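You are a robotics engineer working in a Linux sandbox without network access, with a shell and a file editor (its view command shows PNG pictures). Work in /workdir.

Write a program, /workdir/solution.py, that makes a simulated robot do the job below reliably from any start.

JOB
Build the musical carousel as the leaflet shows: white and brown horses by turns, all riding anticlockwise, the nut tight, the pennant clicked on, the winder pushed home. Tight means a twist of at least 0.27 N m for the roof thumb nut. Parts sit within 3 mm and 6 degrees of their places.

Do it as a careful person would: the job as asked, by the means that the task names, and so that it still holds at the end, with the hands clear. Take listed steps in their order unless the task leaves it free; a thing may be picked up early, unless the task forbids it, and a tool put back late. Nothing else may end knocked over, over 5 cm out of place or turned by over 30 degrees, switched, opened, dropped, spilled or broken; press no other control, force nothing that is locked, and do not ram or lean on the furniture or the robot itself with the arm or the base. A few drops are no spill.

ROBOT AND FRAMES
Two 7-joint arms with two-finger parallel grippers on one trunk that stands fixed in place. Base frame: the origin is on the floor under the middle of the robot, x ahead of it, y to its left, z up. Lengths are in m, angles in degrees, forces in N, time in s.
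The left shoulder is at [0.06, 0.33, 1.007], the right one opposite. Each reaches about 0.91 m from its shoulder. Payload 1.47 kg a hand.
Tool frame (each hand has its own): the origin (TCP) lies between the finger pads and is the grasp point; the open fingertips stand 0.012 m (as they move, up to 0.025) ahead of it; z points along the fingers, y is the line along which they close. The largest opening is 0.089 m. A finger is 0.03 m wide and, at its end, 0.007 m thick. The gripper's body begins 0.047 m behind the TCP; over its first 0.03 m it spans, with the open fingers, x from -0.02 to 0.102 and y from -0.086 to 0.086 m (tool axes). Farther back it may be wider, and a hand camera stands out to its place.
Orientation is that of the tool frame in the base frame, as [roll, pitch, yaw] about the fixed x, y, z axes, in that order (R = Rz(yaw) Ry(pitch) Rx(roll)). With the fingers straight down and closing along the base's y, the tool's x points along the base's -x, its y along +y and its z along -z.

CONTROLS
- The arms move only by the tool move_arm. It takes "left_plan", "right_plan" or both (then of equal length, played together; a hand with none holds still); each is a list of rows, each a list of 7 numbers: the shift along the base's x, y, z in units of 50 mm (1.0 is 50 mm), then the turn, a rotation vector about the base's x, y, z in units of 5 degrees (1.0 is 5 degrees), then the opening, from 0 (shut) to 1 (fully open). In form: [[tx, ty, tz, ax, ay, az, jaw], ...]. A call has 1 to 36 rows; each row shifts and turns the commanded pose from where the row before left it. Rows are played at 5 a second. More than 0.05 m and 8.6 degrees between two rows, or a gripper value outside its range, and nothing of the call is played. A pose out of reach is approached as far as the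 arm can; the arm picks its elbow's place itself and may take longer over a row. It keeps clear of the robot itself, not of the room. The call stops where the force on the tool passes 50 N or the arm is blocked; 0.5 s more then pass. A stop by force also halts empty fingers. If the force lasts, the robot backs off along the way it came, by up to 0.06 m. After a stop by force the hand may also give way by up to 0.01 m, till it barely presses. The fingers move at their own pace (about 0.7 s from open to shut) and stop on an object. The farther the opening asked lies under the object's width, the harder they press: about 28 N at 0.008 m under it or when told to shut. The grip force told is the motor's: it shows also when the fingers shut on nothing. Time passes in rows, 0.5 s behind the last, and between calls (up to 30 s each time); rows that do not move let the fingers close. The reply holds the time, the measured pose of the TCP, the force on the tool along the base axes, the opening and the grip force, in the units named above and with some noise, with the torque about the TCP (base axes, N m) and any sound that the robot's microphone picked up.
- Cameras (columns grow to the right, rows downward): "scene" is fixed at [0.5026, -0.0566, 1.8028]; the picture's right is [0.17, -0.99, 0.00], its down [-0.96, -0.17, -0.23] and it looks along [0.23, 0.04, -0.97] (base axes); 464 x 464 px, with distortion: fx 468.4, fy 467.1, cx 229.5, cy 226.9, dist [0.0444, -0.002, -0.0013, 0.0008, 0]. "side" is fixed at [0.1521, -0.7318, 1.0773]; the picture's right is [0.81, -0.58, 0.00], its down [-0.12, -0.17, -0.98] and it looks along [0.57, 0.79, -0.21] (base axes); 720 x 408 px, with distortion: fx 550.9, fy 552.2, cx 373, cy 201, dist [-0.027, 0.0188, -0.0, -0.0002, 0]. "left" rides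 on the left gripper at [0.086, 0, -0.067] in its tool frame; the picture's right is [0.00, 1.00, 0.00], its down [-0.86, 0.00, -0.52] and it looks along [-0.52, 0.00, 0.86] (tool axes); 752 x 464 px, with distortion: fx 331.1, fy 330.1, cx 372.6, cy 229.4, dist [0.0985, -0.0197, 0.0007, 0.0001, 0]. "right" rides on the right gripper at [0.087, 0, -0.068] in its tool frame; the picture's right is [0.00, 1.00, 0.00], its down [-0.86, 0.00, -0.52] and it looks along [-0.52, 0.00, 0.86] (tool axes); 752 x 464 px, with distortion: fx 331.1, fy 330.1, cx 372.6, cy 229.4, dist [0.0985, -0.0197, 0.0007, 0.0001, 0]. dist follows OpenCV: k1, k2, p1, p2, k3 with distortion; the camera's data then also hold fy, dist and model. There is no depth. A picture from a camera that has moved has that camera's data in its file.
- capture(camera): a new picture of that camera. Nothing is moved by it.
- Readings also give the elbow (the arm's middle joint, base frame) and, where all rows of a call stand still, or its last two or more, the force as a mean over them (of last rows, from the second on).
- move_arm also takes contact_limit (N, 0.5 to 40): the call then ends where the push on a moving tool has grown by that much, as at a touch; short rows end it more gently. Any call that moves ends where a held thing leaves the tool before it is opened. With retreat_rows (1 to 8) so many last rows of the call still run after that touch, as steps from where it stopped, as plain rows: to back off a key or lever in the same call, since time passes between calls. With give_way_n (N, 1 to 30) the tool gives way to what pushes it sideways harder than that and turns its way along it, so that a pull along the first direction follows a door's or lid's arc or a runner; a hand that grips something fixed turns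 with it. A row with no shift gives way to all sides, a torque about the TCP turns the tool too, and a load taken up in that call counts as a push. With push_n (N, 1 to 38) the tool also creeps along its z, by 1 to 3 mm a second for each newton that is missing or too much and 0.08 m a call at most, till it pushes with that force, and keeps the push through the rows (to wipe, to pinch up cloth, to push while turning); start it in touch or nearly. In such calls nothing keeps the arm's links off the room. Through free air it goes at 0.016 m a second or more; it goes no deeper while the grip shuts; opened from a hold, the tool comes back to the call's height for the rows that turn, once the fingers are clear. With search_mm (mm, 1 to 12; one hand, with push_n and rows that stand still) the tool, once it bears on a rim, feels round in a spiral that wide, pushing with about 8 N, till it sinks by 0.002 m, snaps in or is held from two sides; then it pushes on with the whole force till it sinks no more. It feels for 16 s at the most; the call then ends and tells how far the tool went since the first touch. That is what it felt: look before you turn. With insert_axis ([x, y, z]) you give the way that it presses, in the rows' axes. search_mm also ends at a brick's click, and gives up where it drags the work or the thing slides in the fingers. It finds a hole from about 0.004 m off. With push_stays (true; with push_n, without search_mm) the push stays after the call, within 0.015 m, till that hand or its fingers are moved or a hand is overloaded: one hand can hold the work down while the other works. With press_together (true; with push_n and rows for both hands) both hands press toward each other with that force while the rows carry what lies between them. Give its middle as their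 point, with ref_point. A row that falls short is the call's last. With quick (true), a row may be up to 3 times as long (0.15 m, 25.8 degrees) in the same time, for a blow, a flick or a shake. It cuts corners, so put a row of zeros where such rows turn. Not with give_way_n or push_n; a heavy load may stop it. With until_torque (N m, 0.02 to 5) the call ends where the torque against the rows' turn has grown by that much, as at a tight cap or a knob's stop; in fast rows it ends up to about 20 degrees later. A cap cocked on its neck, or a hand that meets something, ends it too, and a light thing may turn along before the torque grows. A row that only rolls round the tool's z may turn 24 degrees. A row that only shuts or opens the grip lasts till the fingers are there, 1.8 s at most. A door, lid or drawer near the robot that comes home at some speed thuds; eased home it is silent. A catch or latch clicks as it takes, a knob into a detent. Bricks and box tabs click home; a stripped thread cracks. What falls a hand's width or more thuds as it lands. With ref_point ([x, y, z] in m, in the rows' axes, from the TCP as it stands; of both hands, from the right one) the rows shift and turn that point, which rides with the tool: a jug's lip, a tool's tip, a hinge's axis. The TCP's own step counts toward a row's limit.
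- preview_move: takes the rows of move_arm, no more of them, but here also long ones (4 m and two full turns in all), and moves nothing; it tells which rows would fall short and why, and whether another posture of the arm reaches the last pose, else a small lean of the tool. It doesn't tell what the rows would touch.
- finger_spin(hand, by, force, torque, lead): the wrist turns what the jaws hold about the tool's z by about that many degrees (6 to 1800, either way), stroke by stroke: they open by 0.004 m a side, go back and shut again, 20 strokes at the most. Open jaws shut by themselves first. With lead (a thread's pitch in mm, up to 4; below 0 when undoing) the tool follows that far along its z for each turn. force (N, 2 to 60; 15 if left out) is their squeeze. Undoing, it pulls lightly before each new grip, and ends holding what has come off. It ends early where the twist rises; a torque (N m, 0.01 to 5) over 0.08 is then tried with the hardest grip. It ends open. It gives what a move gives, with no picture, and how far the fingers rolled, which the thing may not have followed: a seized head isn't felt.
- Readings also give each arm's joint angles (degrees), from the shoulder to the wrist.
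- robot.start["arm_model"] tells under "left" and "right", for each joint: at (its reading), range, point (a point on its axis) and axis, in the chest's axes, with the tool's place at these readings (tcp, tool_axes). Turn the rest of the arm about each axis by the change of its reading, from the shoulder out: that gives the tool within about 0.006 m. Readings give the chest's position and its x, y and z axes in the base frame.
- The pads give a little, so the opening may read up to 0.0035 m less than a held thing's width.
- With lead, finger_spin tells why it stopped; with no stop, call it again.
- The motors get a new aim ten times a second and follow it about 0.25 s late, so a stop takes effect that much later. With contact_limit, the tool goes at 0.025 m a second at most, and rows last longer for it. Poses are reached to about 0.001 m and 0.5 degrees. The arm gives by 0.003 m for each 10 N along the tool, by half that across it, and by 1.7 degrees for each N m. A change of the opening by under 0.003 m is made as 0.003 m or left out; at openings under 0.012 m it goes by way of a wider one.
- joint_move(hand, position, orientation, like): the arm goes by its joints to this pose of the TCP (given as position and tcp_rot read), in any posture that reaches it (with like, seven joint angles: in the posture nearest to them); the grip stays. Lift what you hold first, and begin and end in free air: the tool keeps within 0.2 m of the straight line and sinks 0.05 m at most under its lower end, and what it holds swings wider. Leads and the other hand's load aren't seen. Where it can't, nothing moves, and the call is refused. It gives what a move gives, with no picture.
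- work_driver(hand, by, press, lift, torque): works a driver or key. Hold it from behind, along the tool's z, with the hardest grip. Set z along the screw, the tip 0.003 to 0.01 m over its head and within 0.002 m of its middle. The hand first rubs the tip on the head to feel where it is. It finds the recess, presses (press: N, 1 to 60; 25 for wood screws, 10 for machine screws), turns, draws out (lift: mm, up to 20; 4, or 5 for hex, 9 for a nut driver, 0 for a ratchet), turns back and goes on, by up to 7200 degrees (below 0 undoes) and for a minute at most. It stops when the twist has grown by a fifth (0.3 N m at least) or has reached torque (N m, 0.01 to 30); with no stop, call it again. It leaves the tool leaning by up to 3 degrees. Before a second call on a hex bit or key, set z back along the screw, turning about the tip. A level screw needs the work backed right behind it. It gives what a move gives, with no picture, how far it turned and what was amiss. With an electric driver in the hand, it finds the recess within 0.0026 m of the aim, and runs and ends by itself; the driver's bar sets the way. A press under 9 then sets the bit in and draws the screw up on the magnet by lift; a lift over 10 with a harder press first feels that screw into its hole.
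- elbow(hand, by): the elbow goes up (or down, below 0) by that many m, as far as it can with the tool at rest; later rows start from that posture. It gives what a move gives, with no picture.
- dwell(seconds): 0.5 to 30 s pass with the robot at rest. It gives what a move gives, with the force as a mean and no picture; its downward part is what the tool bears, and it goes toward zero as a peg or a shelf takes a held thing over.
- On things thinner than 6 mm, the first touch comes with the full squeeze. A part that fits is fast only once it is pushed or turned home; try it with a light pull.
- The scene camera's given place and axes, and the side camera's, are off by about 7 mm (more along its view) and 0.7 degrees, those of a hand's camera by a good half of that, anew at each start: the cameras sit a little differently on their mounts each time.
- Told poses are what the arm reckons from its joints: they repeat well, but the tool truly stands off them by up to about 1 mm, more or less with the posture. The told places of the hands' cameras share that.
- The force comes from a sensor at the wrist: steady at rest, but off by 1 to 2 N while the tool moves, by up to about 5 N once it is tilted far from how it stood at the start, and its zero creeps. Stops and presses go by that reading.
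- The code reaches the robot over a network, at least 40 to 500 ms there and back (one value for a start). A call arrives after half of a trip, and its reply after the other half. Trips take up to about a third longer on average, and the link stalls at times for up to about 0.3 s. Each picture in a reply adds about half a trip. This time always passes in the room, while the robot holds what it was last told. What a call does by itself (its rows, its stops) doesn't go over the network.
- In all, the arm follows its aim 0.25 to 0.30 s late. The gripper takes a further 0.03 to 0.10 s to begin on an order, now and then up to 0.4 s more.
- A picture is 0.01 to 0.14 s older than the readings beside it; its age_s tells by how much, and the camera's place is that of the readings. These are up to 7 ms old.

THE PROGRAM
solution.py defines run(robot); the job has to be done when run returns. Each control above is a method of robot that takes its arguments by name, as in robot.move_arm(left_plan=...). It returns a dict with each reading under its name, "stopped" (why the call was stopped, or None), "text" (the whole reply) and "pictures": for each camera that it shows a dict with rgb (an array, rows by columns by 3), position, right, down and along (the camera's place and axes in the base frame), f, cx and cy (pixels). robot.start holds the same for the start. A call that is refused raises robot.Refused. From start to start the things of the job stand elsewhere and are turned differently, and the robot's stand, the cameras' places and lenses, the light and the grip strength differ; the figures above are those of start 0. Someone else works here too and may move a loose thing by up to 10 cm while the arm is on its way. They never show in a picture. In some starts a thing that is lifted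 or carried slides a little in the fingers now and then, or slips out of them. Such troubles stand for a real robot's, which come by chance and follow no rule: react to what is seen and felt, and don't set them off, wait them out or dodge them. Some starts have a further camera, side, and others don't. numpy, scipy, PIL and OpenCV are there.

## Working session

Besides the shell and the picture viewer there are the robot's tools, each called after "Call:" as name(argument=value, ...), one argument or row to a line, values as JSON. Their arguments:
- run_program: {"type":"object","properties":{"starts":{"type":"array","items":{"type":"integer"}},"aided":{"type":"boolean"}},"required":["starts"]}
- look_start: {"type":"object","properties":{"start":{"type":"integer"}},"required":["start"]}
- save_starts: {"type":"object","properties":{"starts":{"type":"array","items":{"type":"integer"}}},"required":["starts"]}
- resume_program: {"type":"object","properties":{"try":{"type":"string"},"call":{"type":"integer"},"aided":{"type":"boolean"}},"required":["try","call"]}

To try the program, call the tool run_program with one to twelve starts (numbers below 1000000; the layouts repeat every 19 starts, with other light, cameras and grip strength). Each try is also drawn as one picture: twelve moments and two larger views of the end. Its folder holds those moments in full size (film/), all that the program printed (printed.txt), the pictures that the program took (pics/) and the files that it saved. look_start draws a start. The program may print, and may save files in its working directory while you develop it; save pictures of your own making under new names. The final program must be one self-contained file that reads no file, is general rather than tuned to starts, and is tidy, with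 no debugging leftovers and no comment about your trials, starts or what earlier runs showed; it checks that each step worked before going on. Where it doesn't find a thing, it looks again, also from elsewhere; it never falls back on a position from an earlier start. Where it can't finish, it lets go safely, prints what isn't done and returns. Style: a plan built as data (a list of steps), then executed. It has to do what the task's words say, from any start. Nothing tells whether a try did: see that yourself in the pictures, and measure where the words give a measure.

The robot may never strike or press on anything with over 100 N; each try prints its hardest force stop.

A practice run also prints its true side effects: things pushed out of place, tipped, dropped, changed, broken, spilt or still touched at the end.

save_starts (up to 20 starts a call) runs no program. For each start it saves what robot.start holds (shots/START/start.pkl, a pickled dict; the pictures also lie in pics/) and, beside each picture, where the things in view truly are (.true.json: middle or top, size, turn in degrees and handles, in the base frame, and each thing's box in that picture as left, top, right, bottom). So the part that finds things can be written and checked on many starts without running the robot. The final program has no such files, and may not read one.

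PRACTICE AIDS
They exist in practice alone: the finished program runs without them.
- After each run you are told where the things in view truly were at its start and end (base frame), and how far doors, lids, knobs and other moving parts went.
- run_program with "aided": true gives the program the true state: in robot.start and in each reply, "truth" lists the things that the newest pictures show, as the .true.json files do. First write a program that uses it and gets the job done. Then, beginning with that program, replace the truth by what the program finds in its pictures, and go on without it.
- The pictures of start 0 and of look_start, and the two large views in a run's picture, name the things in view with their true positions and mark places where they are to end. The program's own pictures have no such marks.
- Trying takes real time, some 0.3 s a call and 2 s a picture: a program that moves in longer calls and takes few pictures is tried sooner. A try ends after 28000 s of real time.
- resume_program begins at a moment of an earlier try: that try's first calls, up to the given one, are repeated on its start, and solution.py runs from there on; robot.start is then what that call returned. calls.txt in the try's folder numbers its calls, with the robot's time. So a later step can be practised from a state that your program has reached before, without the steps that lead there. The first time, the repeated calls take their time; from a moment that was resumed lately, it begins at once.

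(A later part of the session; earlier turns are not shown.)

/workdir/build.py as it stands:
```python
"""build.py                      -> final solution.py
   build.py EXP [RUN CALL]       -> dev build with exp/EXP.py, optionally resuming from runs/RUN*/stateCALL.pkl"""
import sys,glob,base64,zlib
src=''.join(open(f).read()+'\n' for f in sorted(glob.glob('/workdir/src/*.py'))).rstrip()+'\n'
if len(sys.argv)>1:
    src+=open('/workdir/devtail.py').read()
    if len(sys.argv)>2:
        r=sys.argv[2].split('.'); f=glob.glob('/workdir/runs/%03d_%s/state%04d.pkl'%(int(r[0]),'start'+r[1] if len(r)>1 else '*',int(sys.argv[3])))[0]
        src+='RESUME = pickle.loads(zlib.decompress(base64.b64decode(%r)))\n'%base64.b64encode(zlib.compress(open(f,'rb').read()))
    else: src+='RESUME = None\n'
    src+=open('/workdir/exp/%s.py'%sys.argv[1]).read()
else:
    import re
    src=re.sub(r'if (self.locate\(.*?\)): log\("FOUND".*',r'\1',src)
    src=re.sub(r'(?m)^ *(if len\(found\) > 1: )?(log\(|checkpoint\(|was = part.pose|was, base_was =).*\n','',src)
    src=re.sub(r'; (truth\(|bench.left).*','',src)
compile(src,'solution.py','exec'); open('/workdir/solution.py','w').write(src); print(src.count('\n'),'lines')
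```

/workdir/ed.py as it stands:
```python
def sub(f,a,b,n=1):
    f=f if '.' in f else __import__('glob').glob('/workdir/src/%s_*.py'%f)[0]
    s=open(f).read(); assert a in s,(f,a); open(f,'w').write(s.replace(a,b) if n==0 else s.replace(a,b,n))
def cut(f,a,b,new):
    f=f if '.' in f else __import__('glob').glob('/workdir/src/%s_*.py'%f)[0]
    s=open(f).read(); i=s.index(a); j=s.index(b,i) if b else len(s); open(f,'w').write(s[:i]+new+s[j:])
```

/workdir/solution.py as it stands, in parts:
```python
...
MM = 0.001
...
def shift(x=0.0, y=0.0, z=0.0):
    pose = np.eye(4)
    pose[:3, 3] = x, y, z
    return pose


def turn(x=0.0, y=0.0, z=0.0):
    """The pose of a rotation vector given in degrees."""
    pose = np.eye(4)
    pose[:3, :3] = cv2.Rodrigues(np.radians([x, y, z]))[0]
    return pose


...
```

```bash
cd /workdir && cat src/g_steps.py
```

```text
# ---------------------------------------------------------------- the steps

PITCH, THREAD = 1 * MM, 6.6 * MM
SNUG, TIGHT, AMPLE = 0.12, 0.27, 0.36
HEAVIEST = 3
CENTRED, RIDING = (6, 6, 3), (10, 10, 4)
PLATFORM_SEAT = shift(z=55 * MM) @ turn(z=-90)
LEAN_FORWARD = shift(z=6 * MM) @ turn(y=2.5, z=-1) @ shift(z=-6 * MM)


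@dataclass
class Step:
    """An action on a part, whose seat is entered for `depth` mm against `way`; both are in the base's frame.

    Once it sits, the hand turns with it about the base's axis by `wheel` degrees.
    """
    action: Callable
    part: str
    base: str
    seat: np.ndarray
    depth: float
    grips: list
    way: tuple = (0, 0, 1)
    wheel: int = 0

    def __str__(self):
        return f"{self.action.__name__.replace('_', ' ')} the {self.part}"

    def seats(self, part, base):
        """The seat with its cost, turned in ways that make no difference to the part; best as it came."""
        lying = yaw_of(part.pose) - yaw_of(base.pose @ self.seat if part.parent else base.pose)
        nearest = lying - wrap(lying, part.period) if part.period else lying
        return [(6 * abs(count), self.seat @ turn(z=nearest + count * (part.period or 30)))
                for count in ((0, -1, 1) if part.period < 360 else (0,))]

    def before(self, seat, gap=6):
        """The part's pose `gap` mm short of where it begins to go in."""
        return shift(*np.array(self.way) * (self.depth + gap) * MM) @ seat


class Detour(Step):
    """Sets a part down on the board so that it can be taken better; its `seat` is a list of costs and poses."""

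    def seats(self, part, base):
        return [(cost, inv(base.pose) @ pose) for cost, pose in self.seat]


class Detours:
    """Ways to get a part that lies awkwardly to where its step can take it."""

    YAWS = range(-150, 181, 30)

    def __init__(self, bench, step):
        self.bench, self.step, self.part = bench, step, bench.named(step.part)
        self.others = [thing for thing in bench.things[1:] if thing is not self.part]
        self.tree = KDTree(np.concatenate([apply(thing.pose, thing.surface)[:, :2] for thing in self.others]))
        self.home = bench.board.pose if self.part.home is None else self.part.home
        places, self.spots = bench.felt_grid(-0.05, 0.01).reshape(-1, 3)[:, :2], []
        nearby = bench.edge + 0.14, self.part.middle[1]
        room = np.minimum(self.tree.query(places)[0], 0.1) - np.abs(places - nearby) @ (0.25, 0.06)
        room[norm(places - self.part.middle[:2]) < 0.04] = -1
        for _ in range(8):
            self.spots.append(shift(*(places[room.argmax()] - self.home[:2, 3])) @ self.home)
            room[norm(places - self.spots[-1][:2, 3]) < 0.08] = -1

    def best(self):
        """A step that sets it upright, or else lays it in the open, best where it can be set upright from."""
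        for step in filter(self.possible, self.upright()):
            return step
        laying, lying = self.in_the_open(), self.part.pose
        if not choose_grip(self.bench, laying, self.bench.hands):
            raise NoGrip(f"no hand can take the {self.part.name} as it lies")
        for step in filter(self.possible, (replace(laying, seat=[seat]) for seat in laying.seat)):
            self.part.pose = step.seat[0][1]
            promising = any(map(self.possible, self.upright()))
            self.part.pose = lying
            if promising:
                return step
        return laying

    def possible(self, step):
        """Whether a hand has a grip for the step, and a free way to carry the part."""
        bench, part, choice = self.bench, self.part, choose_grip(self.bench, step, self.bench.hands)
        if not choice:
            return False
        hand, grip, seat = map(copy, choice)
        hand.told, hand.width = LIFT @ part.pose @ grip.tool, grip.width
        hand.held = Body(part.name, part.solids, inv(grip.tool))
        goal = hand.bringing(bench.named(step.base).pose @ step.before(seat))
        return hand.route(goal, bench.obstacles(choice[0], [part, *bench.hands]), bench.edge) is not None

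    def handy(self, spot):
        """Whether its own step could take the part from this spot."""
        lying, self.part.pose = self.part.pose, spot
        choice, self.part.pose = choose_grip(self.bench, self.step, self.bench.hands), lying
        return bool(choice)

    def tipped(self, angle):
        """The part resting on the felt, tipped by the angle toward where it is tipped now."""
        return self.part.resting(turn(*angle * unit(np.cross(self.part.pose[2, :3], UP))))

    def to(self, seats, depth=0):
        return Detour(Task.set_down, self.part.name, "board", seats, depth, grips_as_it_lies(self.part))

    def to_felt(self, seats):
        return self.to([(cost, seat) for cost, seat in seats
                        if self.tree.query(apply(seat, self.part.surface)[:, :2])[0].min() > 8 * MM])

    def upright(self):
        """Steps that bring it onto a free stand, or else right into its socket; without a stand, onto the felt."""
        part, tilt = self.part, tilt_of(self.part.pose)
        feet = np.array([thing.pose[:3, 3] for thing in self.others if isinstance(thing, Part) and not thing.fallen])
        free = [stand.pose @ shift(z=part.raised) for stand in self.bench.stands
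                if stand.solids is part.stand and norm(feet - stand.pose[:3, 3]).min() > 0.01]
        if part.stand is HOLDER:
            yield self.to([(abs(yaw) / 45, pose @ turn(z=yaw)) for pose in free for yaw in self.YAWS], depth=13)
            yield replace(self.step, action=Task.set_in, grips=grips_as_it_lies(part), wheel=0)
        elif part.stand:
            yield self.to([(0, pose) for pose in free])
        else:
            leans = [lean for lean in (0, 8, 16, 24) if lean <= tilt / 2] + [90] * int(tilt > 140)
            spots = filter(self.handy, (self.home, *self.spots))
            seats = [(abs(yaw) / 45 * (part.period == 360) + 3 * norm((spot - self.home)[:3, 3]), spot @ turn(z=yaw))
                     for spot, yaw in product(spots, self.YAWS) if part.period < 360 or self.handy(spot @ turn(z=yaw))]
            yield self.to_felt((cost + min(lean, 50) / 10, seat @ self.tipped(lean))
                               for cost, seat in seats for lean in leans)

    def in_the_open(self):
        lie = self.tipped(90 * (tilt_of(self.part.pose) > 30))
        return self.to_felt((2 + rank / 4, spot @ turn(z=yaw) @ lie) for rank, spot in enumerate(self.spots)
                            for yaw in self.YAWS)


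class Task:
    """One go at a step, which may use the share `leeway` of the job's tolerances."""

    def __init__(self, bench, step, leeway=1.0):
        self.bench, self.step, self.leeway = bench, step, leeway
        self.part, self.base, self.drum = map(bench.named, (step.part, step.base, "drum"))
        self.seat, self.hand, self.watcher, self.grip, self.came_from = step.seat, None, None, None, None
        self.roll = 0

    @property
    def goal(self):
        return self.base.pose @ self.seat

    @property
    def way(self):
        return self.base.pose[:3, :3] @ self.step.way

    @property
    def to_go(self):
        return (self.part.pose[:3, 3] - self.goal[:3, 3]) @ self.way

    @property
    def entered(self):
        beside = norm((self.part.pose - self.goal)[:3, 3] - self.to_go * self.way)
        return beside < 5 * MM and self.to_go < (self.step.depth - 4) * MM

    def advance(self, distance, **options):
        return self.hand.move(shift(*-self.way * distance) @ self.hand.pose, **options)

    def before(self, gap=6):
        """The tool's pose that has the part `gap` mm short of where it begins to go in."""
        return self.hand.bringing(self.base.pose @ self.step.before(self.seat, gap))

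    def attempt(self):
        for part in (self.drum, self.part):
            if part.pose is None:
                raise Trouble(f"the {part.name} is not to be found")
        try:
            self.step.action(self)
        except Trouble:
            checkpoint("trouble")
            with suppress(Trouble):
                self.give_up()
            raise

    # ------------------------------------------------------------ taking and leaving

    def unroll(self):
        """Notes how a winder is rolled in its bush, and takes it as level so that the fingers come to it level."""
        if self.step.seat is IN_BUSH and self.part.parent:
            self.roll = max(self.roll, wrap(rotvec(self.part.local)[0], 180), key=abs)
            self.part.local = shift(self.to_go) @ IN_BUSH

    def ready_winder(self):
        """Levels the winder if it is in its bush, since the fingers may miss the lower wing of a rolled one."""
        for _ in range(3 if self.bench.named("winder").parent else 0):
            with suppress(Shortfall):
                return Task(self.bench, LEVEL_WINDER).attempt()

    def choose(self, *hands):
        self.unroll()
        choice = choose_grip(self.bench, self.step, hands)
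        if not choice:
            raise NoGrip(f"no hand can take the {self.part.name} as it lies")
        self.hand, self.grip, self.seat = choice
        self.watcher = self.bench.other(self.hand)
        log("STEP", self.step, self.hand.side, "heading %.0f tilt %.0f" % (heading_of(self.grip.tool), 180 - tilt_of(self.grip.tool)), fmt(self.grip.tool))

    def reach(self):
        """Looks at the part from near, and brings the open fingers round it; gives the force on the free hand."""
        bench, hand, part, grip = self.bench, self.hand, self.part, self.grip
        if not self.watcher.held:
            bench.park(self.watcher)
        hand.opening = max(grip.wide, 0.05)
        bench.travel(hand, part.pose @ grip.tool @ BACK_OFF)
        was = part.pose
        view = bench.look(hand, part, self.drum)
        log("TAKE", part.name, fmt(inv(was) @ part.pose), "err", fmt(inv(hand.told) @ hand.pose), scores(bench, [view])); near(part)
        bench.expect_all_in_place([view])
        self.unroll()
        hand.opening = grip.wide
        hand.move(part.pose @ grip.tool @ shift(z=-0.035), pace=0.01)
        idle = hand.read("force")
        if not hand.feel(part.pose @ grip.tool):
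            raise Trouble(f"the fingers met something beside the {part.name}")
        hand.settle(part.pose @ grip.tool)
        return idle

    def squeeze(self):
        self.hand.jaws(0)
        if not -4 * MM < self.hand.width - self.grip.width < 2.5 * MM:
            raise Trouble(f"the fingers didn't get hold of the {self.part.name}")

    def grasp(self):
        """Takes hold of the part; gives the force on the free hand."""
        idle = self.reach()
        self.squeeze()
        self.hand.held, self.hand.gripped = self.part, self.hand.width
        return idle

    def carry(self):
        """Takes the part and brings it before its seat, where the other hand looks on."""
        idle = self.grasp()
        hand, part = self.hand, self.part
        off = inv(hand.pose) @ part.pose @ self.grip.tool
        self.came_from, part.parent = part.pose, hand
        part.local = shift(off[0, 3], 0, off[2, 3]) @ turn(y=rotvec(off)[1]) @ inv(self.grip.tool)
        if not self.entered:
            hand.move(LIFT @ hand.pose, pace=0.008)
            if (idle - hand.read("force"))[2] > HEAVIEST:
                raise Trouble(f"the {part.name} is caught on something")
            self.bench.travel(hand, self.before())
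        self.bench.watch(self.watcher, part.pose[:3, 3])
        checkpoint("lined " + part.name)

    def fetch(self):
        """Chooses a grip and carries the part; one that lies awkwardly is first set down better."""
        for _ in range(4):
            with suppress(NoGrip):
                self.choose(*self.bench.hands)
                return self.carry()
            if self.part.parent:
                self.judge(0)
            Task(self.bench, Detours(self.bench, self.step).best()).attempt()
        raise Trouble(f"the {self.part.name} can't be set upright")

    def let_go(self):
        self.hand.held = None
        self.hand.jaws(self.grip.loose)
        self.hand.move(self.hand.pose @ BACK_OFF, pace=0.015, pause=2)

    def leave(self, **limits):
        """Lets go and checks in the pictures that the part sits in its place."""
        self.part.attach(self.base)
        self.let_go()
        if not self.seen_seated():
            raise Trouble(f"the {self.part.name} isn't to be seen in its place")
        self.judge(self.leeway, **limits)

    def seen_seated(self, presumed=False):
        """Finds the part in its seat with both hands' cameras; if it isn't there, it counts as loose."""
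        bench, part, believed = self.bench, self.part, self.part.pose
        part.parent, part.local = self.base, self.step.seat
        views = bench.look_with(bench.hands, self.base)
        refit(views, part, bench.things)
        for _ in range(2):
            fit(views, [part], [Free(part, 2, (2, 2, 4 * bool(part.period)))], bench.things, (6, 3, 2))
        log("LEFT", part.name, fmt(inv(self.step.seat) @ part.local), scores(bench, views)); near(part, self.base)
        if has_gone(views, part, bench.things) if presumed else agreement(views, part, bench.things) < SEEN:
            part.parent, part.local = None, believed
        return bool(part.parent)

    def inspect(self):
        """Looks for the part in its seat from two sides."""
        for hand in self.bench.hands:
            self.bench.watch(hand, apply(self.goal, self.part.surface.mean(axis=0)))
        return self.seen_seated(presumed=self.part.parent is self.base)

    def take_stock(self):
        """After a mishap: frees the hands, looks for the part in its seat and then over all the board."""
        self.bench.stand_back()
        if self.drum.pose is not None:
            self.inspect()
            self.bench.stand_back()
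        self.bench.review()

    def judge(self, leeway, shifts=3, turns=6):
        """Holds the part against a share of these limits: mm along its own axes, and degrees about them."""
        off = inv(self.step.seat) @ self.part.local
        distance, angle = off[:3, 3] / MM, rotvec(off)
        share = max(norm(distance / shifts), norm(angle / turns))
        if share > leeway:
            raise Shortfall(f"the {self.part.name} sits {norm(distance):.1f} mm and {norm(angle):.1f} degrees off",
                            bearable=share < 1)

    def give_up(self):
        """Sets a part that is still held down where it came from, unless it is in its seat already."""
        hand, part = self.hand, self.part
        if hand and part.parent is hand:
            try:
                if not self.entered and self.withdraw(0.012):
                    with suppress(Trouble):
                        self.bench.park(self.watcher)
                        self.bench.travel(hand, hand.bringing(shift(z=0.02) @ self.came_from))
                    if hand.held:
                        hand.feel(shift(z=(self.came_from - part.pose)[2, 3]) @ hand.pose)
            finally:
                part.attach(None)
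                part.doubted = True

    # ------------------------------------------------------------ finding the way in

    def sight(self):
        """Finds the held part and its base in the pictures of both hands."""
        bench, part, base = self.bench, self.part, self.base
        was, base_was = part.local, base.pose
        views = bench.look_with((self.hand, self.watcher))
        refit(views, part, bench.things)
        fit(views, [base], [base.free(0.3)], bench.things, (10, 6, 3))
        fit(views, [part, base], [part.free(0.5), base.free(0.3), Free(views[1], 0.3, 0)], bench.things, (3, 2))
        log("SIGHT", fmt(inv(was) @ part.local), "base", fmt(inv(base_was) @ base.pose), [round(float(agreement([v], p, bench.things)), 2) for p in (part, base) for v in views]); near(part)

    def line_up(self):
        """Brings the part right before the mouth of its seat, or square with it if it is in already."""
        hand = self.hand
        self.sight()
        if hand.clearance(hand.bringing(self.goal), hand.width, self.bench.obstacles(hand, [self.watcher])) < -MM:
            raise Trouble(f"the {self.part.name} has shifted too far in the fingers")
        gap = self.to_go / MM - self.step.depth if self.entered else 2.5
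        hand.settle(self.before(gap), self.part.local[:3, 3])

    def enter(self):
        """Sets the part into the mouth of its seat; where it lands on the rim, aims anew and feels round."""
        for tries in range(1, 13):
            self.line_up()
            if not self.entered:
                self.advance(self.to_go - (self.step.depth - 4.7) * MM, pace=0.0015, contact_limit=1.5, pause=1)
            log("PECK", fmt(inv(self.goal) @ self.part.pose))
            balks = 0
            while balks < 3 and self.to_go > (self.step.depth - 4) * MM:
                before = self.to_go
                self.advance(1.3 * MM, pace=0.0007)
                balks += before - self.to_go < 0.5 * MM
                log("COAX", fmt(inv(self.goal) @ self.part.pose), self.hand.read("force"))
            if tries % 4 == 0 and self.to_go > (self.step.depth - 2.5) * MM:
                self.hand.play([STILL] * 2, push_n=2, search_mm=3, insert_axis=(-self.way).tolist())
                log("SEARCH", fmt(inv(self.goal) @ self.part.pose))
            if self.entered:
                return
            self.withdraw((self.step.depth + 6) * MM - self.to_go)
        raise Trouble(f"the {self.part.name} doesn't find its way in")

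    def withdraw(self, distance):
        """Draws the part back from its seat; tells whether it came freely."""
        goal = shift(*self.way * distance) @ self.hand.pose
        self.advance(-2 * MM, pause=1)
        return self.hand.feel(goal)

    def lower(self):
        """Slides the part on till it touches its seat."""
        for _ in range(8):
            if self.to_go > 0.015:
                self.advance(min(self.to_go - 0.008, 0.06), pace=0.005, contact_limit=2.5, pause=2)
        for gap in (0, 1.5, 1.5, 2.5, 3.5, 3.5):
            if self.to_go < gap * MM:
                return
            self.advance(min(self.to_go, 0.015) + 3 * MM, pace=0.002, contact_limit=2.5, pause=2)
            log("AT", fmt(inv(self.goal) @ self.part.pose))
        raise Trouble(f"the {self.part.name} sticks short of its seat")

    def twist(self, angle, axis, spin=8.0, pause=3, **options):
        """Turns the hand clockwise about the upright through a point."""
        count = int(np.ceil(abs(angle) / spin))
        return self.hand.play([[0, 0, 0, 0, 0, -angle / count / 5]] * count + [STILL] * pause,
                              ref_point=(axis - self.hand.pose[:3, 3]).tolist(), **options)

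    # ------------------------------------------------------------ the actions

    def set_in(self):
        self.fetch()
        self.enter()
        self.lower()
        self.leave()

    def set_down(self):
        """Stands a part in a holder or sets it on the felt, and finds how it has settled there."""
        bench, part = self.bench, self.part
        self.choose(*bench.hands)
        self.carry()
        if self.step.depth:
            self.enter()
        else:
            self.line_up()
        self.lower()
        part.attach(None)
        part.fallen = tilt_of(part.pose) > 45
        if 5 < tilt_of(self.goal) < 45:
            part.pose = shift(*part.pose[:2, 3], bench.board.pose[2, 3]) @ turn(z=yaw_of(part.pose))
        self.let_go()
        views = [bench.look(each) for each in bench.hands]
        if refit(views, part, bench.things) < SEEN:
            raise Trouble(f"the {part.name} didn't stay as it was set down")
        log("DOWN", part.name, fmt(part.pose), scores(bench, views)); near(part)

    def push_home(self):
        """Slides the winder in by small steps, till the light drum gives way with it."""
        self.ready_winder()
        self.fetch()
        for _ in range(4):
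            if not self.entered:
                self.line_up()
            while self.to_go > -0.7 * MM:
                before, stride = self.to_go, np.clip(self.to_go + MM, 2 * MM, 3.5 * MM)
                self.advance(stride, pace=0.0009, pause=1)
                self.bench.look(self.watcher, self.drum)
                log("AT", fmt(inv(self.goal) @ self.part.pose), fmt(self.drum.pose))
                if before - self.to_go < stride / 4:
                    break
            if self.to_go < 5 * MM:
                return self.leave(turns=30)
            self.advance(self.to_go - (self.step.depth + 6) * MM, pace=0.005, pause=2)
        raise Trouble("the winder doesn't find its way in")

    def mount(self):
        """Sets a horse in and by it turns the platform square with the drum.

        It is left leaning forward in its socket, since one that leans sideways swings round in time.
        """
        self.fetch()
        self.enter()
        self.lower()
        hand, platform = self.hand, self.base
        while platform.wheeled < self.step.wheel:
            self.twist(-30, platform.pose[:3, 3], spin=1.2, pause=0)
            platform.local, platform.wheeled = platform.local @ turn(z=30), platform.wheeled + 30
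        self.sight()
        log("ASKEW", fmt(platform.local), fmt(inv(self.goal) @ self.part.pose))
        platform.local = shift(*platform.local[:2, 3]) @ PLATFORM_SEAT @ turn(z=platform.wheeled)
        hand.settle(hand.bringing(self.goal @ LEAN_FORWARD), self.part.local[:3, 3])
        self.leave(turns=RIDING)

    def straighten(self):
        """Mounts a horse anew if it has swung round while the others were mounted."""
        if not self.inspect():
            raise Trouble(f"the {self.part.name} has left its socket")
        try:
            self.judge(self.leeway, turns=RIDING)
        except Shortfall:
            self.mount()

    def screw_on(self):
        """Starts the nut on its thread and runs it down, stroke by stroke, till it is snug."""
        self.fetch()
        hand, nut, seated = self.hand, self.part, self.goal[2, 3]
        pressing = dict(push_n=5, insert_axis=[0, 0, -1], until_torque=SNUG)
        self.enter()
        place = shift(z=min(self.to_go, THREAD)) @ self.goal
        axis, stroke = place[:3, 3], easy_stroke(hand, place, self.grip, 96)
        log("STROKE", axis * 1000, [round(heading_of(place @ p)) for p in stroke]); checkpoint("on thread")
        stops = bool(self.twist(-self.step.wheel, axis, spin=2.5, **pressing))
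        hand.held, nut.parent, nut.local = None, self.drum, shift(z=axis[2] - seated) @ self.seat
        for _ in range(40):
            hand.jaws(self.grip.loose)
            hand.move(shift(z=3 * MM) @ hand.pose, pause=1)
            if stops > 2 * (axis[2] > seated + 2.5 * MM):
                log("SNUG", axis * 1000, fmt(self.drum.pose))
                return self.leave(shifts=CENTRED)
            hand.circle(axis, place @ stroke[-1])
            self.squeeze()
            start, spin = hand.pose, 8 if axis[2] > seated + 1.5 * MM else 3
            if self.twist(6 * len(stroke) - 6, axis, spin, **pressing):
                stops += 1
                continue
            # The hand gives way to the nut, so the stroke's fixed point is the spindle's true place.
            motion, stops = hand.pose @ inv(start), 0
            axis[:2] += 0.7 * np.linalg.solve(np.eye(2) - motion[:2, :2], (apply(motion, axis) - axis)[:2])
            axis[2] = max(axis[2] + PITCH * yaw_of(motion) / 360, seated)
        raise Trouble("the nut doesn't come snug")

    def wring(self, axis):
        """Twists the nut by small steps, till the fingers have slipped by one of its flats; gives the torque."""
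        hand, idle, twists = self.hand, [], [0]
        for _ in range(4):
            hand.play([STILL])
            idle.append(hand.torque_about(axis))
        hand.jaws(0)
        while 3 * len(twists) <= -self.step.wheel and np.mean(twists[-2:]) < AMPLE:
            self.twist(3, axis, pause=0)
            twists.append(hand.torque_about(axis) - np.mean(idle))
        log("TWISTS", np.array(twists), hand.read("grip_force"))
        self.twist(-2, axis, pause=0)
        hand.jaws(self.grip.wide)
        return np.convolve(twists, (0.5, 0.5)).max()

    def tighten(self):
        """Twists the nut tight, while the other hand holds the drum by its winder."""
        self.ready_winder()
        steady, nut, peaks = Task(self.bench, HOLD_WINDER), self.part, []
        steady.choose(*self.bench.hands)
        steady.grasp()
        self.choose(steady.watcher)
        self.reach()
        for _ in range(24):
            peaks.append(self.wring(nut.pose[:3, 3]))
            self.bench.look(self.hand, self.drum)
            self.hand.circle(nut.pose[:3, 3], nut.pose @ self.grip.tool)
            firm = sum(peak > 2 * SNUG for peak in peaks)
            if firm == 3 or max(peaks) >= AMPLE - 0.03 * (firm == 2):
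                break
        steady.let_go()
        self.leave(shifts=CENTRED)
        if max(peaks) < TIGHT:
            raise Shortfall(f"the fingers slip on the nut at {max(peaks):.2f} N m")

    def click_on(self):
        """Presses on the pennant's shoulder, harder each time, till it is heard to snap on."""
        self.choose(*self.bench.hands)
        self.reach()
        hand = self.hand
        hand.jaws(self.grip.width)
        self.advance(6 * MM, pace=0.0015, contact_limit=2, pause=1)
        for force in (15, 27, 38, 38):
            hand.play([STILL] * 10, push_n=force, insert_axis=[0, 0, -1])
            clicked = any("snap" in each.heard for each in self.bench.hands)
            log("PRESS", force, clicked)
            if clicked:
                break
        hand.move(shift(z=0.004 + force * 0.7 * MM) @ hand.pose, pace=0.01, pause=1)
        hand.move(self.part.pose @ self.grip.tool, pace=0.005, contact_limit=2)
        self.leave(shifts=CENTRED)
        if not clicked:
            raise Shortfall("the pennant doesn't click")

    def level(self):
        """Nudges the winder's wings level with both fingers' slanting ends; wings on end are tipped over first."""
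        self.choose(*self.bench.hands)
        self.reach()
        self.bench.watch(self.watcher, self.part.pose[:3, 3])
        start = self.hand.pose
        if abs(self.roll) > 45:
            aside = shift(*self.goal[:3, 1] * np.sign(self.roll) * 14 * MM)
            self.advance(7 * MM, pace=0.001, contact_limit=2.5)
            self.hand.move(aside @ self.hand.pose, pace=0.001, contact_limit=2.5, pause=1)
            self.hand.move(aside @ start, start, pace=0.002, pause=1)
        self.advance(16 * MM, pace=0.001, contact_limit=2.5, pause=1)
        log("LEVEL", (self.hand.pose - start)[:3, 3] * 1000, self.hand.read("force"))
        self.hand.move(shift(z=8 * MM) @ self.hand.pose, pace=0.002)
        self.leave(turns=(5, 30, 30))
```

```bash
cd /workdir && cat src/f_grip.py t35.py; diff -r src old/src_042
```

```text
# ---------------------------------------------------------------- choosing a grip

ALL_ROUND = range(0, 360, 10)
BACK_OFF, LIFT = shift(z=-0.06), shift(z=0.025)


@dataclass
class Grip:
    """The tool's pose in the part's frame, the part's width there, and the openings to take and leave it.

    A grip that holds less surely than the others has a `cost`; its fingers may come too deep by `spare`.
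    """
    tool: np.ndarray
    width: float
    wide: float
    loose: float
    cost: float
    spare: float = 0


def grips(width, corner, headings, tilts, inset=0, play=(16, 8), cost=0, spare=0):
    """Grips whose lowest finger corner lies `inset` short of the point `corner`; all in mm."""
    return [Grip(shift(*np.array(corner) * MM) @ turn(z=heading) @ shift(-np.sign(tilt) * inset * MM)
                 @ leaning(0, tilt) @ shift(-np.sign(tilt) * 15 * MM, 0, -fingertips(width * MM)),
                 width * MM, (width + play[0]) * MM, (width + play[1]) * MM, cost, spare * MM)
            for tilt in tilts for heading in headings]


def grips_as_it_lies(part):
    """Grips from above at the part's holds, with the fingers closing level; those by a pad's edge cost more."""
    found = []
    for rank, (width, frames) in enumerate(part.holds):
        slopes = np.abs((part.pose @ frames)[:, 2, 1])
        level = frames[slopes < min(slopes.min() + 0.04, 0.5)]
        for frame, tilt, aside, deep in product(level[::len(level) // 13 + 1], ALL_ROUND,
                                                (-12, -9, -5, 0, 5, 9, 12), (2, 3.5, 5.5, 9, 15)):
            tool = frame @ leaning(0, tilt) @ shift(aside * MM, 0, deep * MM - fingertips(width))
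            if (part.pose @ tool)[2, 2] < -0.35:
                cost = rank + 3 / deep + 3 / (15 - abs(aside))
                found.append(Grip(tool, width, width + 14 * MM, width + 12 * MM, cost))
    return found


def awkwardness(hand, stations, points, limit):
    """How near the arm comes to its limits and to the points, at these poses with these openings."""
    total = 0
    for pose, opening in stations:
        joints = hand.chain.posture(pose) if total < limit else None
        if joints is None:
            return np.inf
        total += strain(joints) ** 8 + 3 * MM / max(hand.clearance(pose, opening, points, joints), 1e-6)
        total += 2 * any(alike(pose, missed, 0.03, 25) for missed in hand.missed)
    return total


def fits(grip, part):
    """Whether the fingers touch the part nowhere but where they grip it."""
    points = apply(inv(grip.tool), np.r_[part.surface, part.surface + grip.spare * UP])
    return all(solid.distance(points) > 0 for opening in (grip.width + 2.5 * MM, grip.loose, grip.wide)
               for solid in gripper_solids(round(opening / MM)))


def choose_grip(bench, step, hands):
    """The hand, grip and seat with which the part is best taken and set in, or None."""
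    part, base, felt = bench.named(step.part), bench.named(step.base), bench.board.pose[2, 3]
    ground, seats = min(felt, part.lowest), step.seats(part, base)
    possible = [grip for grip in step.grips
                if underside(part.pose @ grip.tool, grip.width) > ground + 0.4 * MM and fits(grip, part)]
    wheeled = [turn(z=share * (step.wheel - base.wheeled)) for share in (0.5, 1) if step.wheel]
    best, choice = 15.0, None
    for hand in hands:
        other = bench.other(hand)
        points = bench.obstacles(hand, without=[part] + [other] * (not other.held))
        takes = [part.pose @ grip.tool for grip in possible]
        taking = [grip.cost + awkwardness(hand, [(take, grip.wide), (take @ BACK_OFF, grip.wide)], points, best)
                  for grip, take in zip(possible, takes)]
        costs = np.add.outer(taking, [cost for cost, _ in seats]) + 2 * max(0, -hand.outward * part.pose[1, 3])
        for which, where in zip(*np.unravel_index(np.argsort(costs, axis=None), costs.shape)):
            if costs[which, where] > best:
                break
            grip, seat = possible[which], seats[where][1]
            leave, *later = [base.pose @ onward @ seat @ grip.tool for onward in (np.eye(4), *wheeled)]
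            if underside(leave, grip.width) < felt + 0.4 * MM:
                continue
            swing = abs(hand.chain.wound(takes[which]) - hand.chain.wound(leave))
            cost = costs[which, where] + swing / 600 + 2 * (swing > 15) + 3 * (swing > 200)
            stations = [(pose @ back, grip.loose) for pose in (leave, *later) for back in (np.eye(4), BACK_OFF)]
            stations.append((base.pose @ step.before(seat) @ grip.tool, grip.width))
            cost += awkwardness(hand, stations, points, best - cost)
            if cost < best:
                best, choice = cost, (hand, grip, seat)
    return choice


def easy_stroke(hand, place, grip, angle):
    """The grip turned anticlockwise round a place, in steps of 6 degrees, over the arc that strains the arm least."""
    poses = sorted((turn(z=yaw) @ grip.tool for yaw in range(0, 360, 6)),
                   key=lambda pose: hand.chain.wound(place @ pose))
    postures = [hand.chain.posture(place @ pose) for pose in poses]
    strains = np.array([1.5 if joints is None else strain(joints) for joints in postures])
    count = angle // 6 + 1
    first = np.convolve(strains ** 8, np.ones(count), "valid").argmin()
    if strains.min() > 1:
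        raise Trouble(f"the {hand.side} hand doesn't reach the nut")
    return [poses[index] for index in range(first, first + count) if strains[index] < 1]
from off import *
rows=[]
for d in sorted(glob.glob('runs/03[78]_start*')):
    run='%d.%s'%(int(d[5:8]),d.split('start')[-1])
    for n in view_numbers(run)[::-1][:14]:
        T=pickle.load(open(rdir(run)+'/view%04d.pkl'%n,'rb'))['truth']; N={t['name']:t for t in T}
        H=[t for t in T if 'horse' in t['name']]
        if 'carousel drum' in N and 'carousel platform' in N and len(H)==4:
            dr,pl=N['carousel drum'],N['carousel platform']
            K=shift(*dr['centre'][:2],0.749)@turn(z=dr['yaw'])@shift(-0.00145); P=shift(*pl['centre'][:2],0.749)@turn(z=dr['yaw']+wrap(pl['yaw']-dr['yaw'],90))
            for h in H:
                r=[]
                for F in (K,P):
                    c=apply(inv(F),h['centre'])*1000; a=round(np.degrees(np.arctan2(c[1],c[0]))/90)*90; c=apply(turn(z=-a),c); r+=[c[0]-45,c[1]]
                if abs(r[0])<10 and abs(r[1])<10: rows.append(r+[wrap(h['yaw']-dr['yaw']-a-90),h['tilt'],wrap(pl['yaw']-dr['yaw'],90)])
            break
rows=np.array(rows); print(len(rows),'radial,tangential (drum) | (platform) | yaw tilt platyaw'); print(np.percentile(rows,[0,10,50,90,100],axis=0))
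print(np.percentile(norm(rows[:,:2]),[50,90,100]),np.percentile(norm(rows[:,2:4]),[50,90,100])); print(H[0])
diff -r src/b_kit.py old/src_042/b_kit.py
125c125
<     by_wings = [*[across(28, (14, 0, z), headings=(0, 180)) for z in (0, 1.3, -1.3)], across(5.8, (-5, 0, 0), ALONG_X)]
---
>     by_wings = [across(28, (14, 0, 0), headings=(0, 180)), across(5.8, (-5, 0, 0), ALONG_X)]
diff -r src/g_steps.py old/src_042/g_steps.py
34c34
<         return [(6 * abs(count), self.seat @ turn(z=nearest + count * (part.period or 30)))
---
>         return [(4 * abs(count), self.seat @ turn(z=nearest + count * (part.period or 30)))
```

```bash
cd /workdir && python - <<'E'
from ed import *
sub('g','LEAN_FORWARD = shift(z=6 * MM) @ turn(y=2.5, z=-1) @ shift(z=-6 * MM)','LEAN_FORWARD = shift(z=6 * MM) @ turn(y=2.5, z=-0.3) @ shift(z=-6 * MM)\nLAG = 1.5')
sub('g','PLATFORM_SEAT @ turn(z=platform.wheeled)','PLATFORM_SEAT @ turn(z=platform.wheeled - LAG)')
sub('g','''        It is left leaning forward in its socket, since one that leans sideways swings round in time.
''','''        It is left leaning forward in its socket, since one that leans sideways swings round in time;
        the platform lags by as many degrees as make up for that lean.
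''')
E
python build.py && python lint.py; sed -n 1,410p solution.py
```

```text
2166 lines
unused edges {'eye'}
unused free {'off'}
unused seats {'part'}
once ['__str__']
"""Builds the musical carousel.

The kit's parts are described as simple solids.  Their poses are found by fitting
the outlines of these solids to the pictures, first on the board, then in the hand
and at last in their places.  PLAN lists the steps; run() carries them out.
"""
from contextlib import suppress
from copy import copy
from dataclasses import dataclass, replace
from functools import cached_property, lru_cache
from itertools import product
from typing import Callable

import cv2
import numpy as np
from scipy.ndimage import gaussian_filter, gaussian_filter1d, maximum_filter1d
from scipy.sparse.csgraph import dijkstra
from scipy.spatial import ConvexHull, KDTree
from scipy.spatial.transform import Rotation

MM = 0.001
UP = np.array([0.0, 0.0, 1.0])


# ---------------------------------------------------------------- poses (4 x 4)

def shift(x=0.0, y=0.0, z=0.0):
    pose = np.eye(4)
    pose[:3, 3] = x, y, z
    return pose


def turn(x=0.0, y=0.0, z=0.0):
    """The pose of a rotation vector given in degrees."""
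    pose = np.eye(4)
    pose[:3, :3] = cv2.Rodrigues(np.radians([x, y, z]))[0]
    return pose


def inv(pose):
    return np.linalg.inv(pose)


def apply(pose, points):
    return np.asarray(points) @ pose[:3, :3].T + pose[:3, 3]


def rotvec(pose):
    return Rotation.from_matrix(pose[:3, :3]).as_rotvec(degrees=True)


def alike(pose, other, distance, angle):
    return norm((pose - other)[:3, 3]) < distance and norm(rotvec(pose @ inv(other))) < angle


def yaw_of(pose):
    return np.degrees(np.arctan2(pose[1, 0] - pose[0, 1], pose[0, 0] + pose[1, 1]))


def tilt_of(pose):
    return np.degrees(np.arccos(np.clip(pose[2, 2], -1, 1)))


def wrap(angle, period=360.0):
    return (angle + period / 2) % period - period / 2


def norm(vectors):
    return np.linalg.norm(vectors, axis=-1)


def unit(vectors):
    return vectors / np.maximum(norm(vectors), 1e-12)[..., None]


# ---------------------------------------------------------------- solids

(ANY, FELT, WOOD, PINK, CREAM, BLUE, BRASS, RED, WHITE, BROWN, NAVY, STEEL, SILVER, MIRROR,
 HOLE, HIDDEN, STRIPED) = range(17)
STRIPE = np.pi / 6


def along_line(start, end, spacing):
    """Evenly spaced points on a straight edge, and the edge's direction at each."""
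    count = int(np.clip(norm(end - start) / spacing, 1, 80))
    share = (np.arange(count)[:, None] + 0.5) / count
    return start + share * (end - start), np.tile(unit(end - start), (count, 1))


def along_circle(radius, height, spacing):
    count = int(np.clip(2 * np.pi * radius / spacing, 12, 120))
    a = (np.arange(count) + 0.5) * 2 * np.pi / count
    return (np.c_[radius * np.cos(a), radius * np.sin(a), np.full(count, height)],
            np.c_[-np.sin(a), np.cos(a), np.zeros(count)])


class Lathe:
    """A profile of (radius, height, colour up to the next point) in mm, spun about z."""

    def __init__(self, profile, frame=np.eye(4)):
        self.r, self.z = np.array([p[:2] for p in profile], float).T * MM
        self.colours = [p[2] for p in profile[:-1]]
        self.frame, self.back = frame, inv(frame)
        self.centre = apply(frame, [0, 0, (self.z.min() + self.z.max()) / 2])
        self.radius = np.hypot(self.r.max(), np.ptp(self.z) / 2)

    def bands(self):
        return zip(self.r, self.z, self.r[1:], self.z[1:], self.colours)

    def hit(self, eye, rays):
        """Distance and colour of the first surface along each unit ray."""
        (ex, ey, ez), (dx, dy, dz) = apply(self.back, eye), self.back[:3, :3] @ rays.T
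        best, colours = np.full(len(rays), np.inf), np.zeros(len(rays), int)
        with np.errstate(all="ignore"):
            for r0, z0, r1, z1, colour in self.bands():
                if z0 == z1:
                    t = (z0 - ez) / dz
                    r = np.hypot(ex + t * dx, ey + t * dy)
                    found = [(t, (r - r0) * (r - r1) <= 0)]
                else:
                    slope = (r1 - r0) / (z1 - z0)
                    at_eye = r0 + slope * (ez - z0)
                    a = dx * dx + dy * dy - (slope * dz) ** 2
                    b = ex * dx + ey * dy - at_eye * slope * dz
                    root = np.sqrt(b * b - a * (ex * ex + ey * ey - at_eye ** 2))
                    found = [(t, (ez + t * dz - z0) * (ez + t * dz - z1) <= 0)
                             for t in ((-b - root) / a, (-b + root) / a)]
                for t, inside in found:
                    nearer = inside & (t > 0) & (t < best)
                    best[nearer], colours[nearer] = t[nearer], colour
        on = colours == STRIPED
        stripe = np.arctan2(ey + best[on] * dy[on], ex + best[on] * dx[on]) // STRIPE
        colours[on] = np.where(stripe % 2, PINK, CREAM)
        return best, colours

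    def edges(self, eye, spacing):
        """Points and directions on the circles and on the outline seen from the eye."""
        ex, ey, ez = apply(self.back, eye)
        found = [along_circle(r, z, spacing) for r, z in zip(self.r, self.z) if r > 0]
        for r0, z0, r1, z1, colour in self.bands():
            if abs(z1 - z0) < 2.5 * MM:
                continue
            cosine = (r0 + (r1 - r0) / (z1 - z0) * (ez - z0)) / max(np.hypot(ex, ey), 1e-9)
            angles = list(np.arange(12) * STRIPE) if colour == STRIPED else []
            if abs(cosine) < 1:
                angles += [np.arctan2(ey, ex) + side * np.arccos(cosine) for side in (-1, 1)]
            for a in angles:
                out = np.array([np.cos(a), np.sin(a), 0])
                found.append(along_line(r0 * out + z0 * UP, r1 * out + z1 * UP, spacing))
        return [(apply(self.frame, p), d @ self.frame[:3, :3].T) for p, d in found]

    def surface(self, spacing):
        levels = [level for r0, z0, r1, z1, _ in self.bands() for level in
                  np.linspace((r0, z0), (r1, z1), 2 + int(np.hypot(r1 - r0, z1 - z0) / spacing))]
        return apply(self.frame, np.concatenate([along_circle(r, z, spacing)[0] for r, z in levels]))


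class Block:
    """The convex hull of some corners, given in mm."""

    def __init__(self, corners, colour, frame=np.eye(4)):
        self.corners = apply(frame, np.array(corners, float) * MM)
        hull = ConvexHull(self.corners)
        self.planes = np.unique(hull.equations.round(7), axis=0)
        self.lines = [np.delete(hull.simplices[i], k)
                      for i, others in enumerate(hull.neighbors) for k, j in enumerate(others)
                      if i < j and hull.equations[i, :3] @ hull.equations[j, :3] < 0.999]
        self.colour = colour
        self.centre = self.corners.mean(axis=0)
        self.radius = norm(self.corners - self.centre).max()

    def hit(self, eye, rays):
        rate = self.planes[:, :3] @ rays.T + 1e-15
        t = -(self.planes[:, :3] @ eye + self.planes[:, 3])[:, None] / rate
        enter = np.where(rate < 0, t, -np.inf).max(axis=0)
        leave = np.where(rate > 0, t, np.inf).min(axis=0)
        return (np.where((enter < leave) & (enter > 0), enter, np.inf),
                np.full(len(rays), self.colour))

    def edges(self, eye, spacing):
        return [along_line(*self.corners[line], spacing) for line in self.lines]

    def surface(self, spacing):
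        return np.concatenate([self.corners] + [points for points, _ in self.edges(None, spacing)])

    def distance(self, points):
        """How far the nearest of the points lies outside, at least."""
        return (points @ self.planes[:, :3].T + self.planes[:, 3]).max(axis=1).min(initial=1.0)


def box(x, y, z, colour, frame=np.eye(4)):
    return Block([(a, b, c) for a in x for b in y for c in z], colour, frame)


def bevelled(x, y, z, bevel, colour):
    corners = np.array(list(product(x, y, z)), float)
    inward = bevel * np.sign(corners.mean(axis=0) - corners)
    return Block(np.concatenate([corners + inward * face for face in 1 - np.eye(3)]), colour)


def plate(outline, z, colour, frame=np.eye(4)):
    """An outline in x and y, between two heights."""
    return Block([(a, b, c) for a, b in outline for c in z], colour, frame)


def upright(outline, y, colour):
    """An outline in x and z, between two values of y."""
    return Block([(a, b, c) for a, c in outline for b in y], colour)


class Body:
    """Solids that move together.  A body that is attached to a parent moves with it."""

    def __init__(self, name, solids, pose=None, spacing=6 * MM):
        self.name, self.solids, self.spacing = name, solids, spacing
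        self.parent, self.local = None, pose

    @property
    def pose(self):
        """Its pose in the base frame, or None while it is not found."""
        if not self.parent:
            return self.local
        carrier = self.parent.pose
        return None if carrier is None else carrier @ self.local

    @pose.setter
    def pose(self, pose):
        self.local = inv(self.parent.pose) @ pose if self.parent else pose

    def attach(self, parent):
        pose, self.parent = self.pose, parent
        self.pose = pose

    def rides_on(self, thing):
        return self is thing or isinstance(self.parent, Body) and self.parent.rides_on(thing)

    def free(self, off):
        """Its freedom in a fit: none, unless it is a part."""
        return Free(self, 0, 0)

    @property
    def middle(self):
        return apply(self.pose, self.surface.mean(axis=0))

    @property
    def lowest(self):
        return apply(self.pose, self.surface)[:, 2].min()

    @cached_property
    def surface(self):
        return np.unique(np.concatenate([s.surface(self.spacing) for s in self.solids]).round(4), axis=0)


def cast(bodies, eye, rays):
    """Distance, colour and body number of what each unit ray meets first."""
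    best = np.full(len(rays), np.inf)
    colours, owners = np.full(len(rays), ANY), np.full(len(rays), -1)
    for number, body in enumerate(bodies):
        start, local = apply(inv(body.pose), eye), rays @ body.pose[:3, :3]
        toward = np.array([solid.centre for solid in body.solids]) - start
        miss = (toward ** 2).sum(axis=1) - [solid.radius ** 2 for solid in body.solids]
        within = (toward @ local.T) ** 2 > miss[:, None]
        for index in np.flatnonzero(within.any(axis=1)):
            near = np.flatnonzero(within[index])
            t, colour = body.solids[index].hit(start, local[near])
            nearer = t < best[near]
            near = near[nearer]
            best[near], colours[near], owners[near] = t[nearer], colour[nearer], number
    return best, colours, owners



# ---------------------------------------------------------------- the kit
# A part's origin is the middle of its foot (the winder's lies on its axis).  The kit's
# frame is the drum's, with x toward the winder's bush.

ALONG_X, ALONG_Y = turn(y=90), turn(x=-90)
TABLE_HEIGHT, FELT_HEIGHT = 0.742, 0.749
FELT_SIZE, MARGIN = np.array([0.705, 0.315]), 0.03
SPINDLE_TOP = 211 * MM
SOCKET_RADIUS = 45 * MM
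IN_BUSH = shift(73.6 * MM, 0, 24 * MM)

BOARD = [box((-352.5, 352.5), (-157.3, 157.3), (-7, 0), FELT),
         box((-360, 360), (-165, 165), (-7, -0.05), WOOD)]
LEAFLET = [Block([(x, y, z) for x in (left, left + 30)
                  for y, z in ((195, -9), (310, 270), (440, 270), (440, -9))], ANY)
           for left in range(-270, 270, 30)]
HOLDER = [Lathe([(9.4, 0, BROWN), (9.4, 13, BROWN), (3.5, 13, ANY), (0, 12)])]
REST = [box((-17, -9.4), (-5.8, 5.8), (0, 12.1), BROWN), box((6.5, 14.5), (-5.2, 5.2), (0, 12.1), BROWN)]
BUSH = Lathe([(0, 52, BRASS), (7.8, 52, BRASS), (7.8, 72, BRASS), (4.4, 72, ANY), (0, 72)], shift(z=24 * MM) @ ALONG_X)
DRUM = [Lathe([(0, 0.2, PINK), (69.1, 0.2, PINK), (69.1, 6.6, PINK), (65.6, 10.1, PINK),
               (65.6, 33.6, BRASS), (65.6, 37.4, PINK), (64.4, 40, PINK), (58, 40, PINK),
               (58, 12, PINK), (0, 12)]),
        Lathe([(0, 12, MIRROR), (3, 12, MIRROR), (3, 209.5, MIRROR), (1.5, 211, MIRROR), (0, 211)]),
        BUSH,
        *[box(x, (-23.1, 23.1), (12, 18.5), MIRROR) for x in ((11, 13.5), (46.5, 49))],
        *[box((11, 49), y, (12, 18.5), MIRROR) for y in ((-23.1, -20.6), (20.6, 23.1))]]
MOVEMENT = [bevelled((-15.7, 15.7), (-19.7, 19.7), (0.3, 7.9), 0.6, STEEL),
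            bevelled((-8.8, 8.8), (-19.5, -6.1), (6, 25.7), 1.6, STEEL),
            box((-15, -1), (-4, 18), (7, 10.4), STEEL),
            Lathe([(0, -4.8, BRASS), (5.9, -4.8, BRASS), (5.9, 18.9, BRASS), (0, 18.9)],
                  shift(5 * MM, 0, 14.3 * MM) @ ALONG_Y)]
WINDER = [Lathe([(0, -19, BRASS), (2.9, -19, BRASS), (2.9, 6, BRASS), (0, 6)], ALONG_X),
          *[plate([(3.4, 0), (9.3, 12.9 * s), (11.9, 14 * s), (16.3, 13.7 * s), (18.6, 11 * s),
                   (16.7, 0)], (-2.8, 2.8), BRASS) for s in (-1, 1)]]
COVER = [Lathe([(0, 0.1, CREAM), (65.9, 0.1, CREAM), (65.9, 4, CREAM), (11.8, 4, CREAM),
                (11.8, 15, CREAM), (3.2, 15, HOLE), (0, 15)])]
PLATFORM = [Lathe([(0, 0.1, BLUE), (63.6, 0.1, BRASS), (63.6, 4.2, BRASS), (61.9, 4.2, BLUE),
                   (11.7, 4.2, BLUE), (11.7, 17.9, BLUE), (3.3, 17.9, HOLE), (0, 17.9)]),
            *[Lathe([(0, 4, BRASS), (5.9, 4, BRASS), (5.9, 16.3, BRASS), (2.9, 16.2, HOLE), (0, 16.2)],
                    turn(z=angle) @ shift(SOCKET_RADIUS)) for angle in (0, 90, 180, 270)]]
COLUMN = [Lathe([(0, 0.1, BRASS), (13, 0.1, BRASS), (13, 5.2, MIRROR), (12.3, 5.2, MIRROR),
                 (12.3, 80, BRASS), (13, 80, BRASS), (13, 85.2, SILVER), (12.2, 86.1, SILVER),
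                 (3.9, 86.1, ANY), (0, 86.1)])]
ROOF = [Lathe([(0, 0.1, BRASS), (68.3, 0.1, BRASS), (68.3, 2.7, STRIPED), (68.3, 8, STRIPED),
               (11.8, 24.7, PINK), (11.8, 40, PINK), (3.2, 40, HOLE), (0, 40)])]
NUT = [Lathe([(0, 0.1, BRASS), (11.8, 0.1, BRASS), (11.8, 12.5, BRASS), (2.5, 15.8, BRASS),
              (2.5, 23, BRASS), (1.4, 24, BRASS), (0, 24)])]
PENNANT = [Lathe([(0, 0.1, RED), (6.4, 0.1, RED), (6.4, 13, RED), (4.5, 14, RED), (1.1, 14, BRASS),
                  (1.1, 37.6, BRASS), (0, 37.6)]),
           upright([(1, 25), (1, 36.8), (19.6, 30.9)], (-0.3, 0.3), RED)]


def horse(coat, saddle):
    legs = ([(12, 43), (16, 46), (22.3, 41), (20, 38)],
            [(19.6, 40), (22.3, 41), (20.9, 32.6), (18, 32.6)],
            [(-17, 44), (-13, 44), (-14.2, 36.5), (-17.1, 38.5)],
            [(-14.2, 36.5), (-17.1, 38.5), (-23.3, 33.5), (-21.5, 30.7)])
    return [Lathe([(0, 0, BRASS), (2.45, 0, BRASS), (2.45, 77.7, BRASS), (5.9, 79.7, BRASS),
                   (5.9, 90, BRASS), (2.5, 93.1, BRASS), (2.3, 95.4, BRASS), (0, 95.4)]),
            upright([(-15.8, 56.4), (-19.5, 51), (-16.5, 43.7), (12, 43.1), (16.1, 47), (16.1, 56)],
                    (-5.4, 5.4), coat),
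            upright([(7.2, 56), (16.4, 52), (19.9, 70), (16.6, 73.4)], (-5.4, 5.4), coat),
            upright([(16.6, 73.4), (20.4, 71.3), (26.4, 61), (25.5, 58.6), (17.5, 61.9)],
                    (-5.4, 5.4), coat),
            box((-7, 7), (-6.1, 6.1), (48.9, 57.3), saddle),
            upright([(4.1, 58), (8, 58), (16.5, 73), (15.2, 74.8)], (-1.6, 1.6), BRASS),
            upright([(-18, 56), (-18, 52.5), (-24, 51), (-25.7, 54.1)], (-1.7, 1.7), BRASS),
            upright([(-23.1, 53), (-25.8, 53), (-27.2, 42.9), (-24.2, 42.9)], (-1.7, 1.7), BRASS),
            *[upright(leg, (2.2 * s, 4.8 * s), coat) for leg in legs for s in (-1, 1)]]


def across(width, point, frame=np.eye(4), headings=range(0, 360, 5)):
    """A place to hold a part by: its width there (mm), and frames at the point whose y axes span it."""
    return width * MM, np.array([shift(*np.array(point) * MM) @ frame @ turn(z=heading) for heading in headings])


class Part(Body):
    """A part that looks the same every `period` degrees (0: round), and may lean by `play` degrees in its seat.

    It comes on a `stand`, which has it `raised` so high above its `home` on the felt.  Once it has
    `fallen`, it may lie tipped by up to `tips` degrees, and is taken by one of its `holds`.
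    """

    def __init__(self, name, solids, holds=(), period=360, play=0.5, tips=45, stand=None, raised=0.0):
        super().__init__(name, solids)
        self.holds, self.period, self.play, self.tips = holds, period, play, tips
        self.stand, self.raised = stand, raised
        self.home, self.fallen, self.doubted, self.wheeled = None, False, False, 0

    def resting(self, lie):
        """The turned pose, with the part's middle over the origin and its lowest point level with it."""
        points = apply(lie, self.surface)
        return shift(*-points.mean(axis=0)[:2], -points[:, 2].min()) @ lie

    def lies(self):
        """The ways in which it may lie after a fall, at even steps."""
        for tilt in np.arange(0, self.tips + 1, 22.5):
            count = max(1, round(4 * np.sin(np.radians(tilt))) * self.period // 90)
            for heading in np.arange(count) * self.period / count:
                yield self.resting(turn(y=tilt) @ turn(z=heading))

    def free(self, off):
        """Its freedom in a fit, some `off` mm from where it is thought: seated, held, fallen or standing."""
        if isinstance(self.parent, Body):
            roll = 8 if self.solids is WINDER else self.play
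            return Free(self, (0.3, 0.3, 0.2), (roll, self.play, 3 * bool(self.period)))
        if self.parent:
            pads, axis = inv(self.local) @ shift(z=10 * MM), self.local[:3, 2]
            pads = pads @ turn(y=np.degrees(np.arctan2(axis[0], axis[2])))
            yaw = 0.8 if self.solids is WINDER else 2 * off * bool(self.period)
            return Free(self, (off, 0.3, off), (0.7, 2 * off, yaw), pads)
        if self.fallen:
            turns = 2 * off * np.array([1, 1, bool(self.period)])
            return Free(self, off / 2, turns, shift(*self.surface.mean(axis=0)))
        lean = 2 * bool(self.stand)
        return Free(self, (off, off, off / 10), (lean, lean, 2 * off * bool(self.period)))


def kit():
    """The parts by name, the easiest to see first."""
    by_pole = [across(11.8, (0, 0, 85)), across(4.9, (0, 0, 24)), across(4.9, (0, 0, 8))]
    by_sides = [across(39.4, (0, 0, 7), headings=(0, 180)), across(31.4, (0, 0, 4), headings=(90, 270)),
                across(13.4, (0, -12.8, 21), headings=(0, 180)), across(17.6, (0, -12.8, 21), headings=(90, 270))]
    by_wings = [*[across(28, (14, 0, z), headings=(0, 180)) for z in (0, 1.3, -1.3)], across(5.8, (-5, 0, 0), ALONG_X)]
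    parts = [Part("drum", DRUM, tips=0),
             Part("cover", COVER, [across(23.5, (0, 0, 10))], period=0),
             Part("platform", PLATFORM, [across(23.5, (0, 0, 12))], period=90, play=2),
             Part("roof", ROOF, [across(23.5, (0, 0, 33))], period=60, play=1),
             Part("column", COLUMN, [across(25.5, (0, 0, z)) for z in (65, 43, 20)], period=0, tips=113),
             Part("movement", MOVEMENT, by_sides, tips=180),
             *[Part(f"{which} {coat} horse", horse(*colours), by_pole, play=3, tips=135, stand=HOLDER)
               for coat, colours in (("white", (WHITE, RED)), ("brown", (BROWN, NAVY)))
               for which in ("first", "second")],
             Part("winder", WINDER, by_wings, play=2, tips=90, stand=REST, raised=15 * MM),
             Part("nut", NUT, [across(23.5, (0, 0, 6))], period=0, tips=158),
             Part("pennant", PENNANT, [across(12.8, (0, 0, 6))], tips=135)]
    return {part.name: part for part in parts}
```

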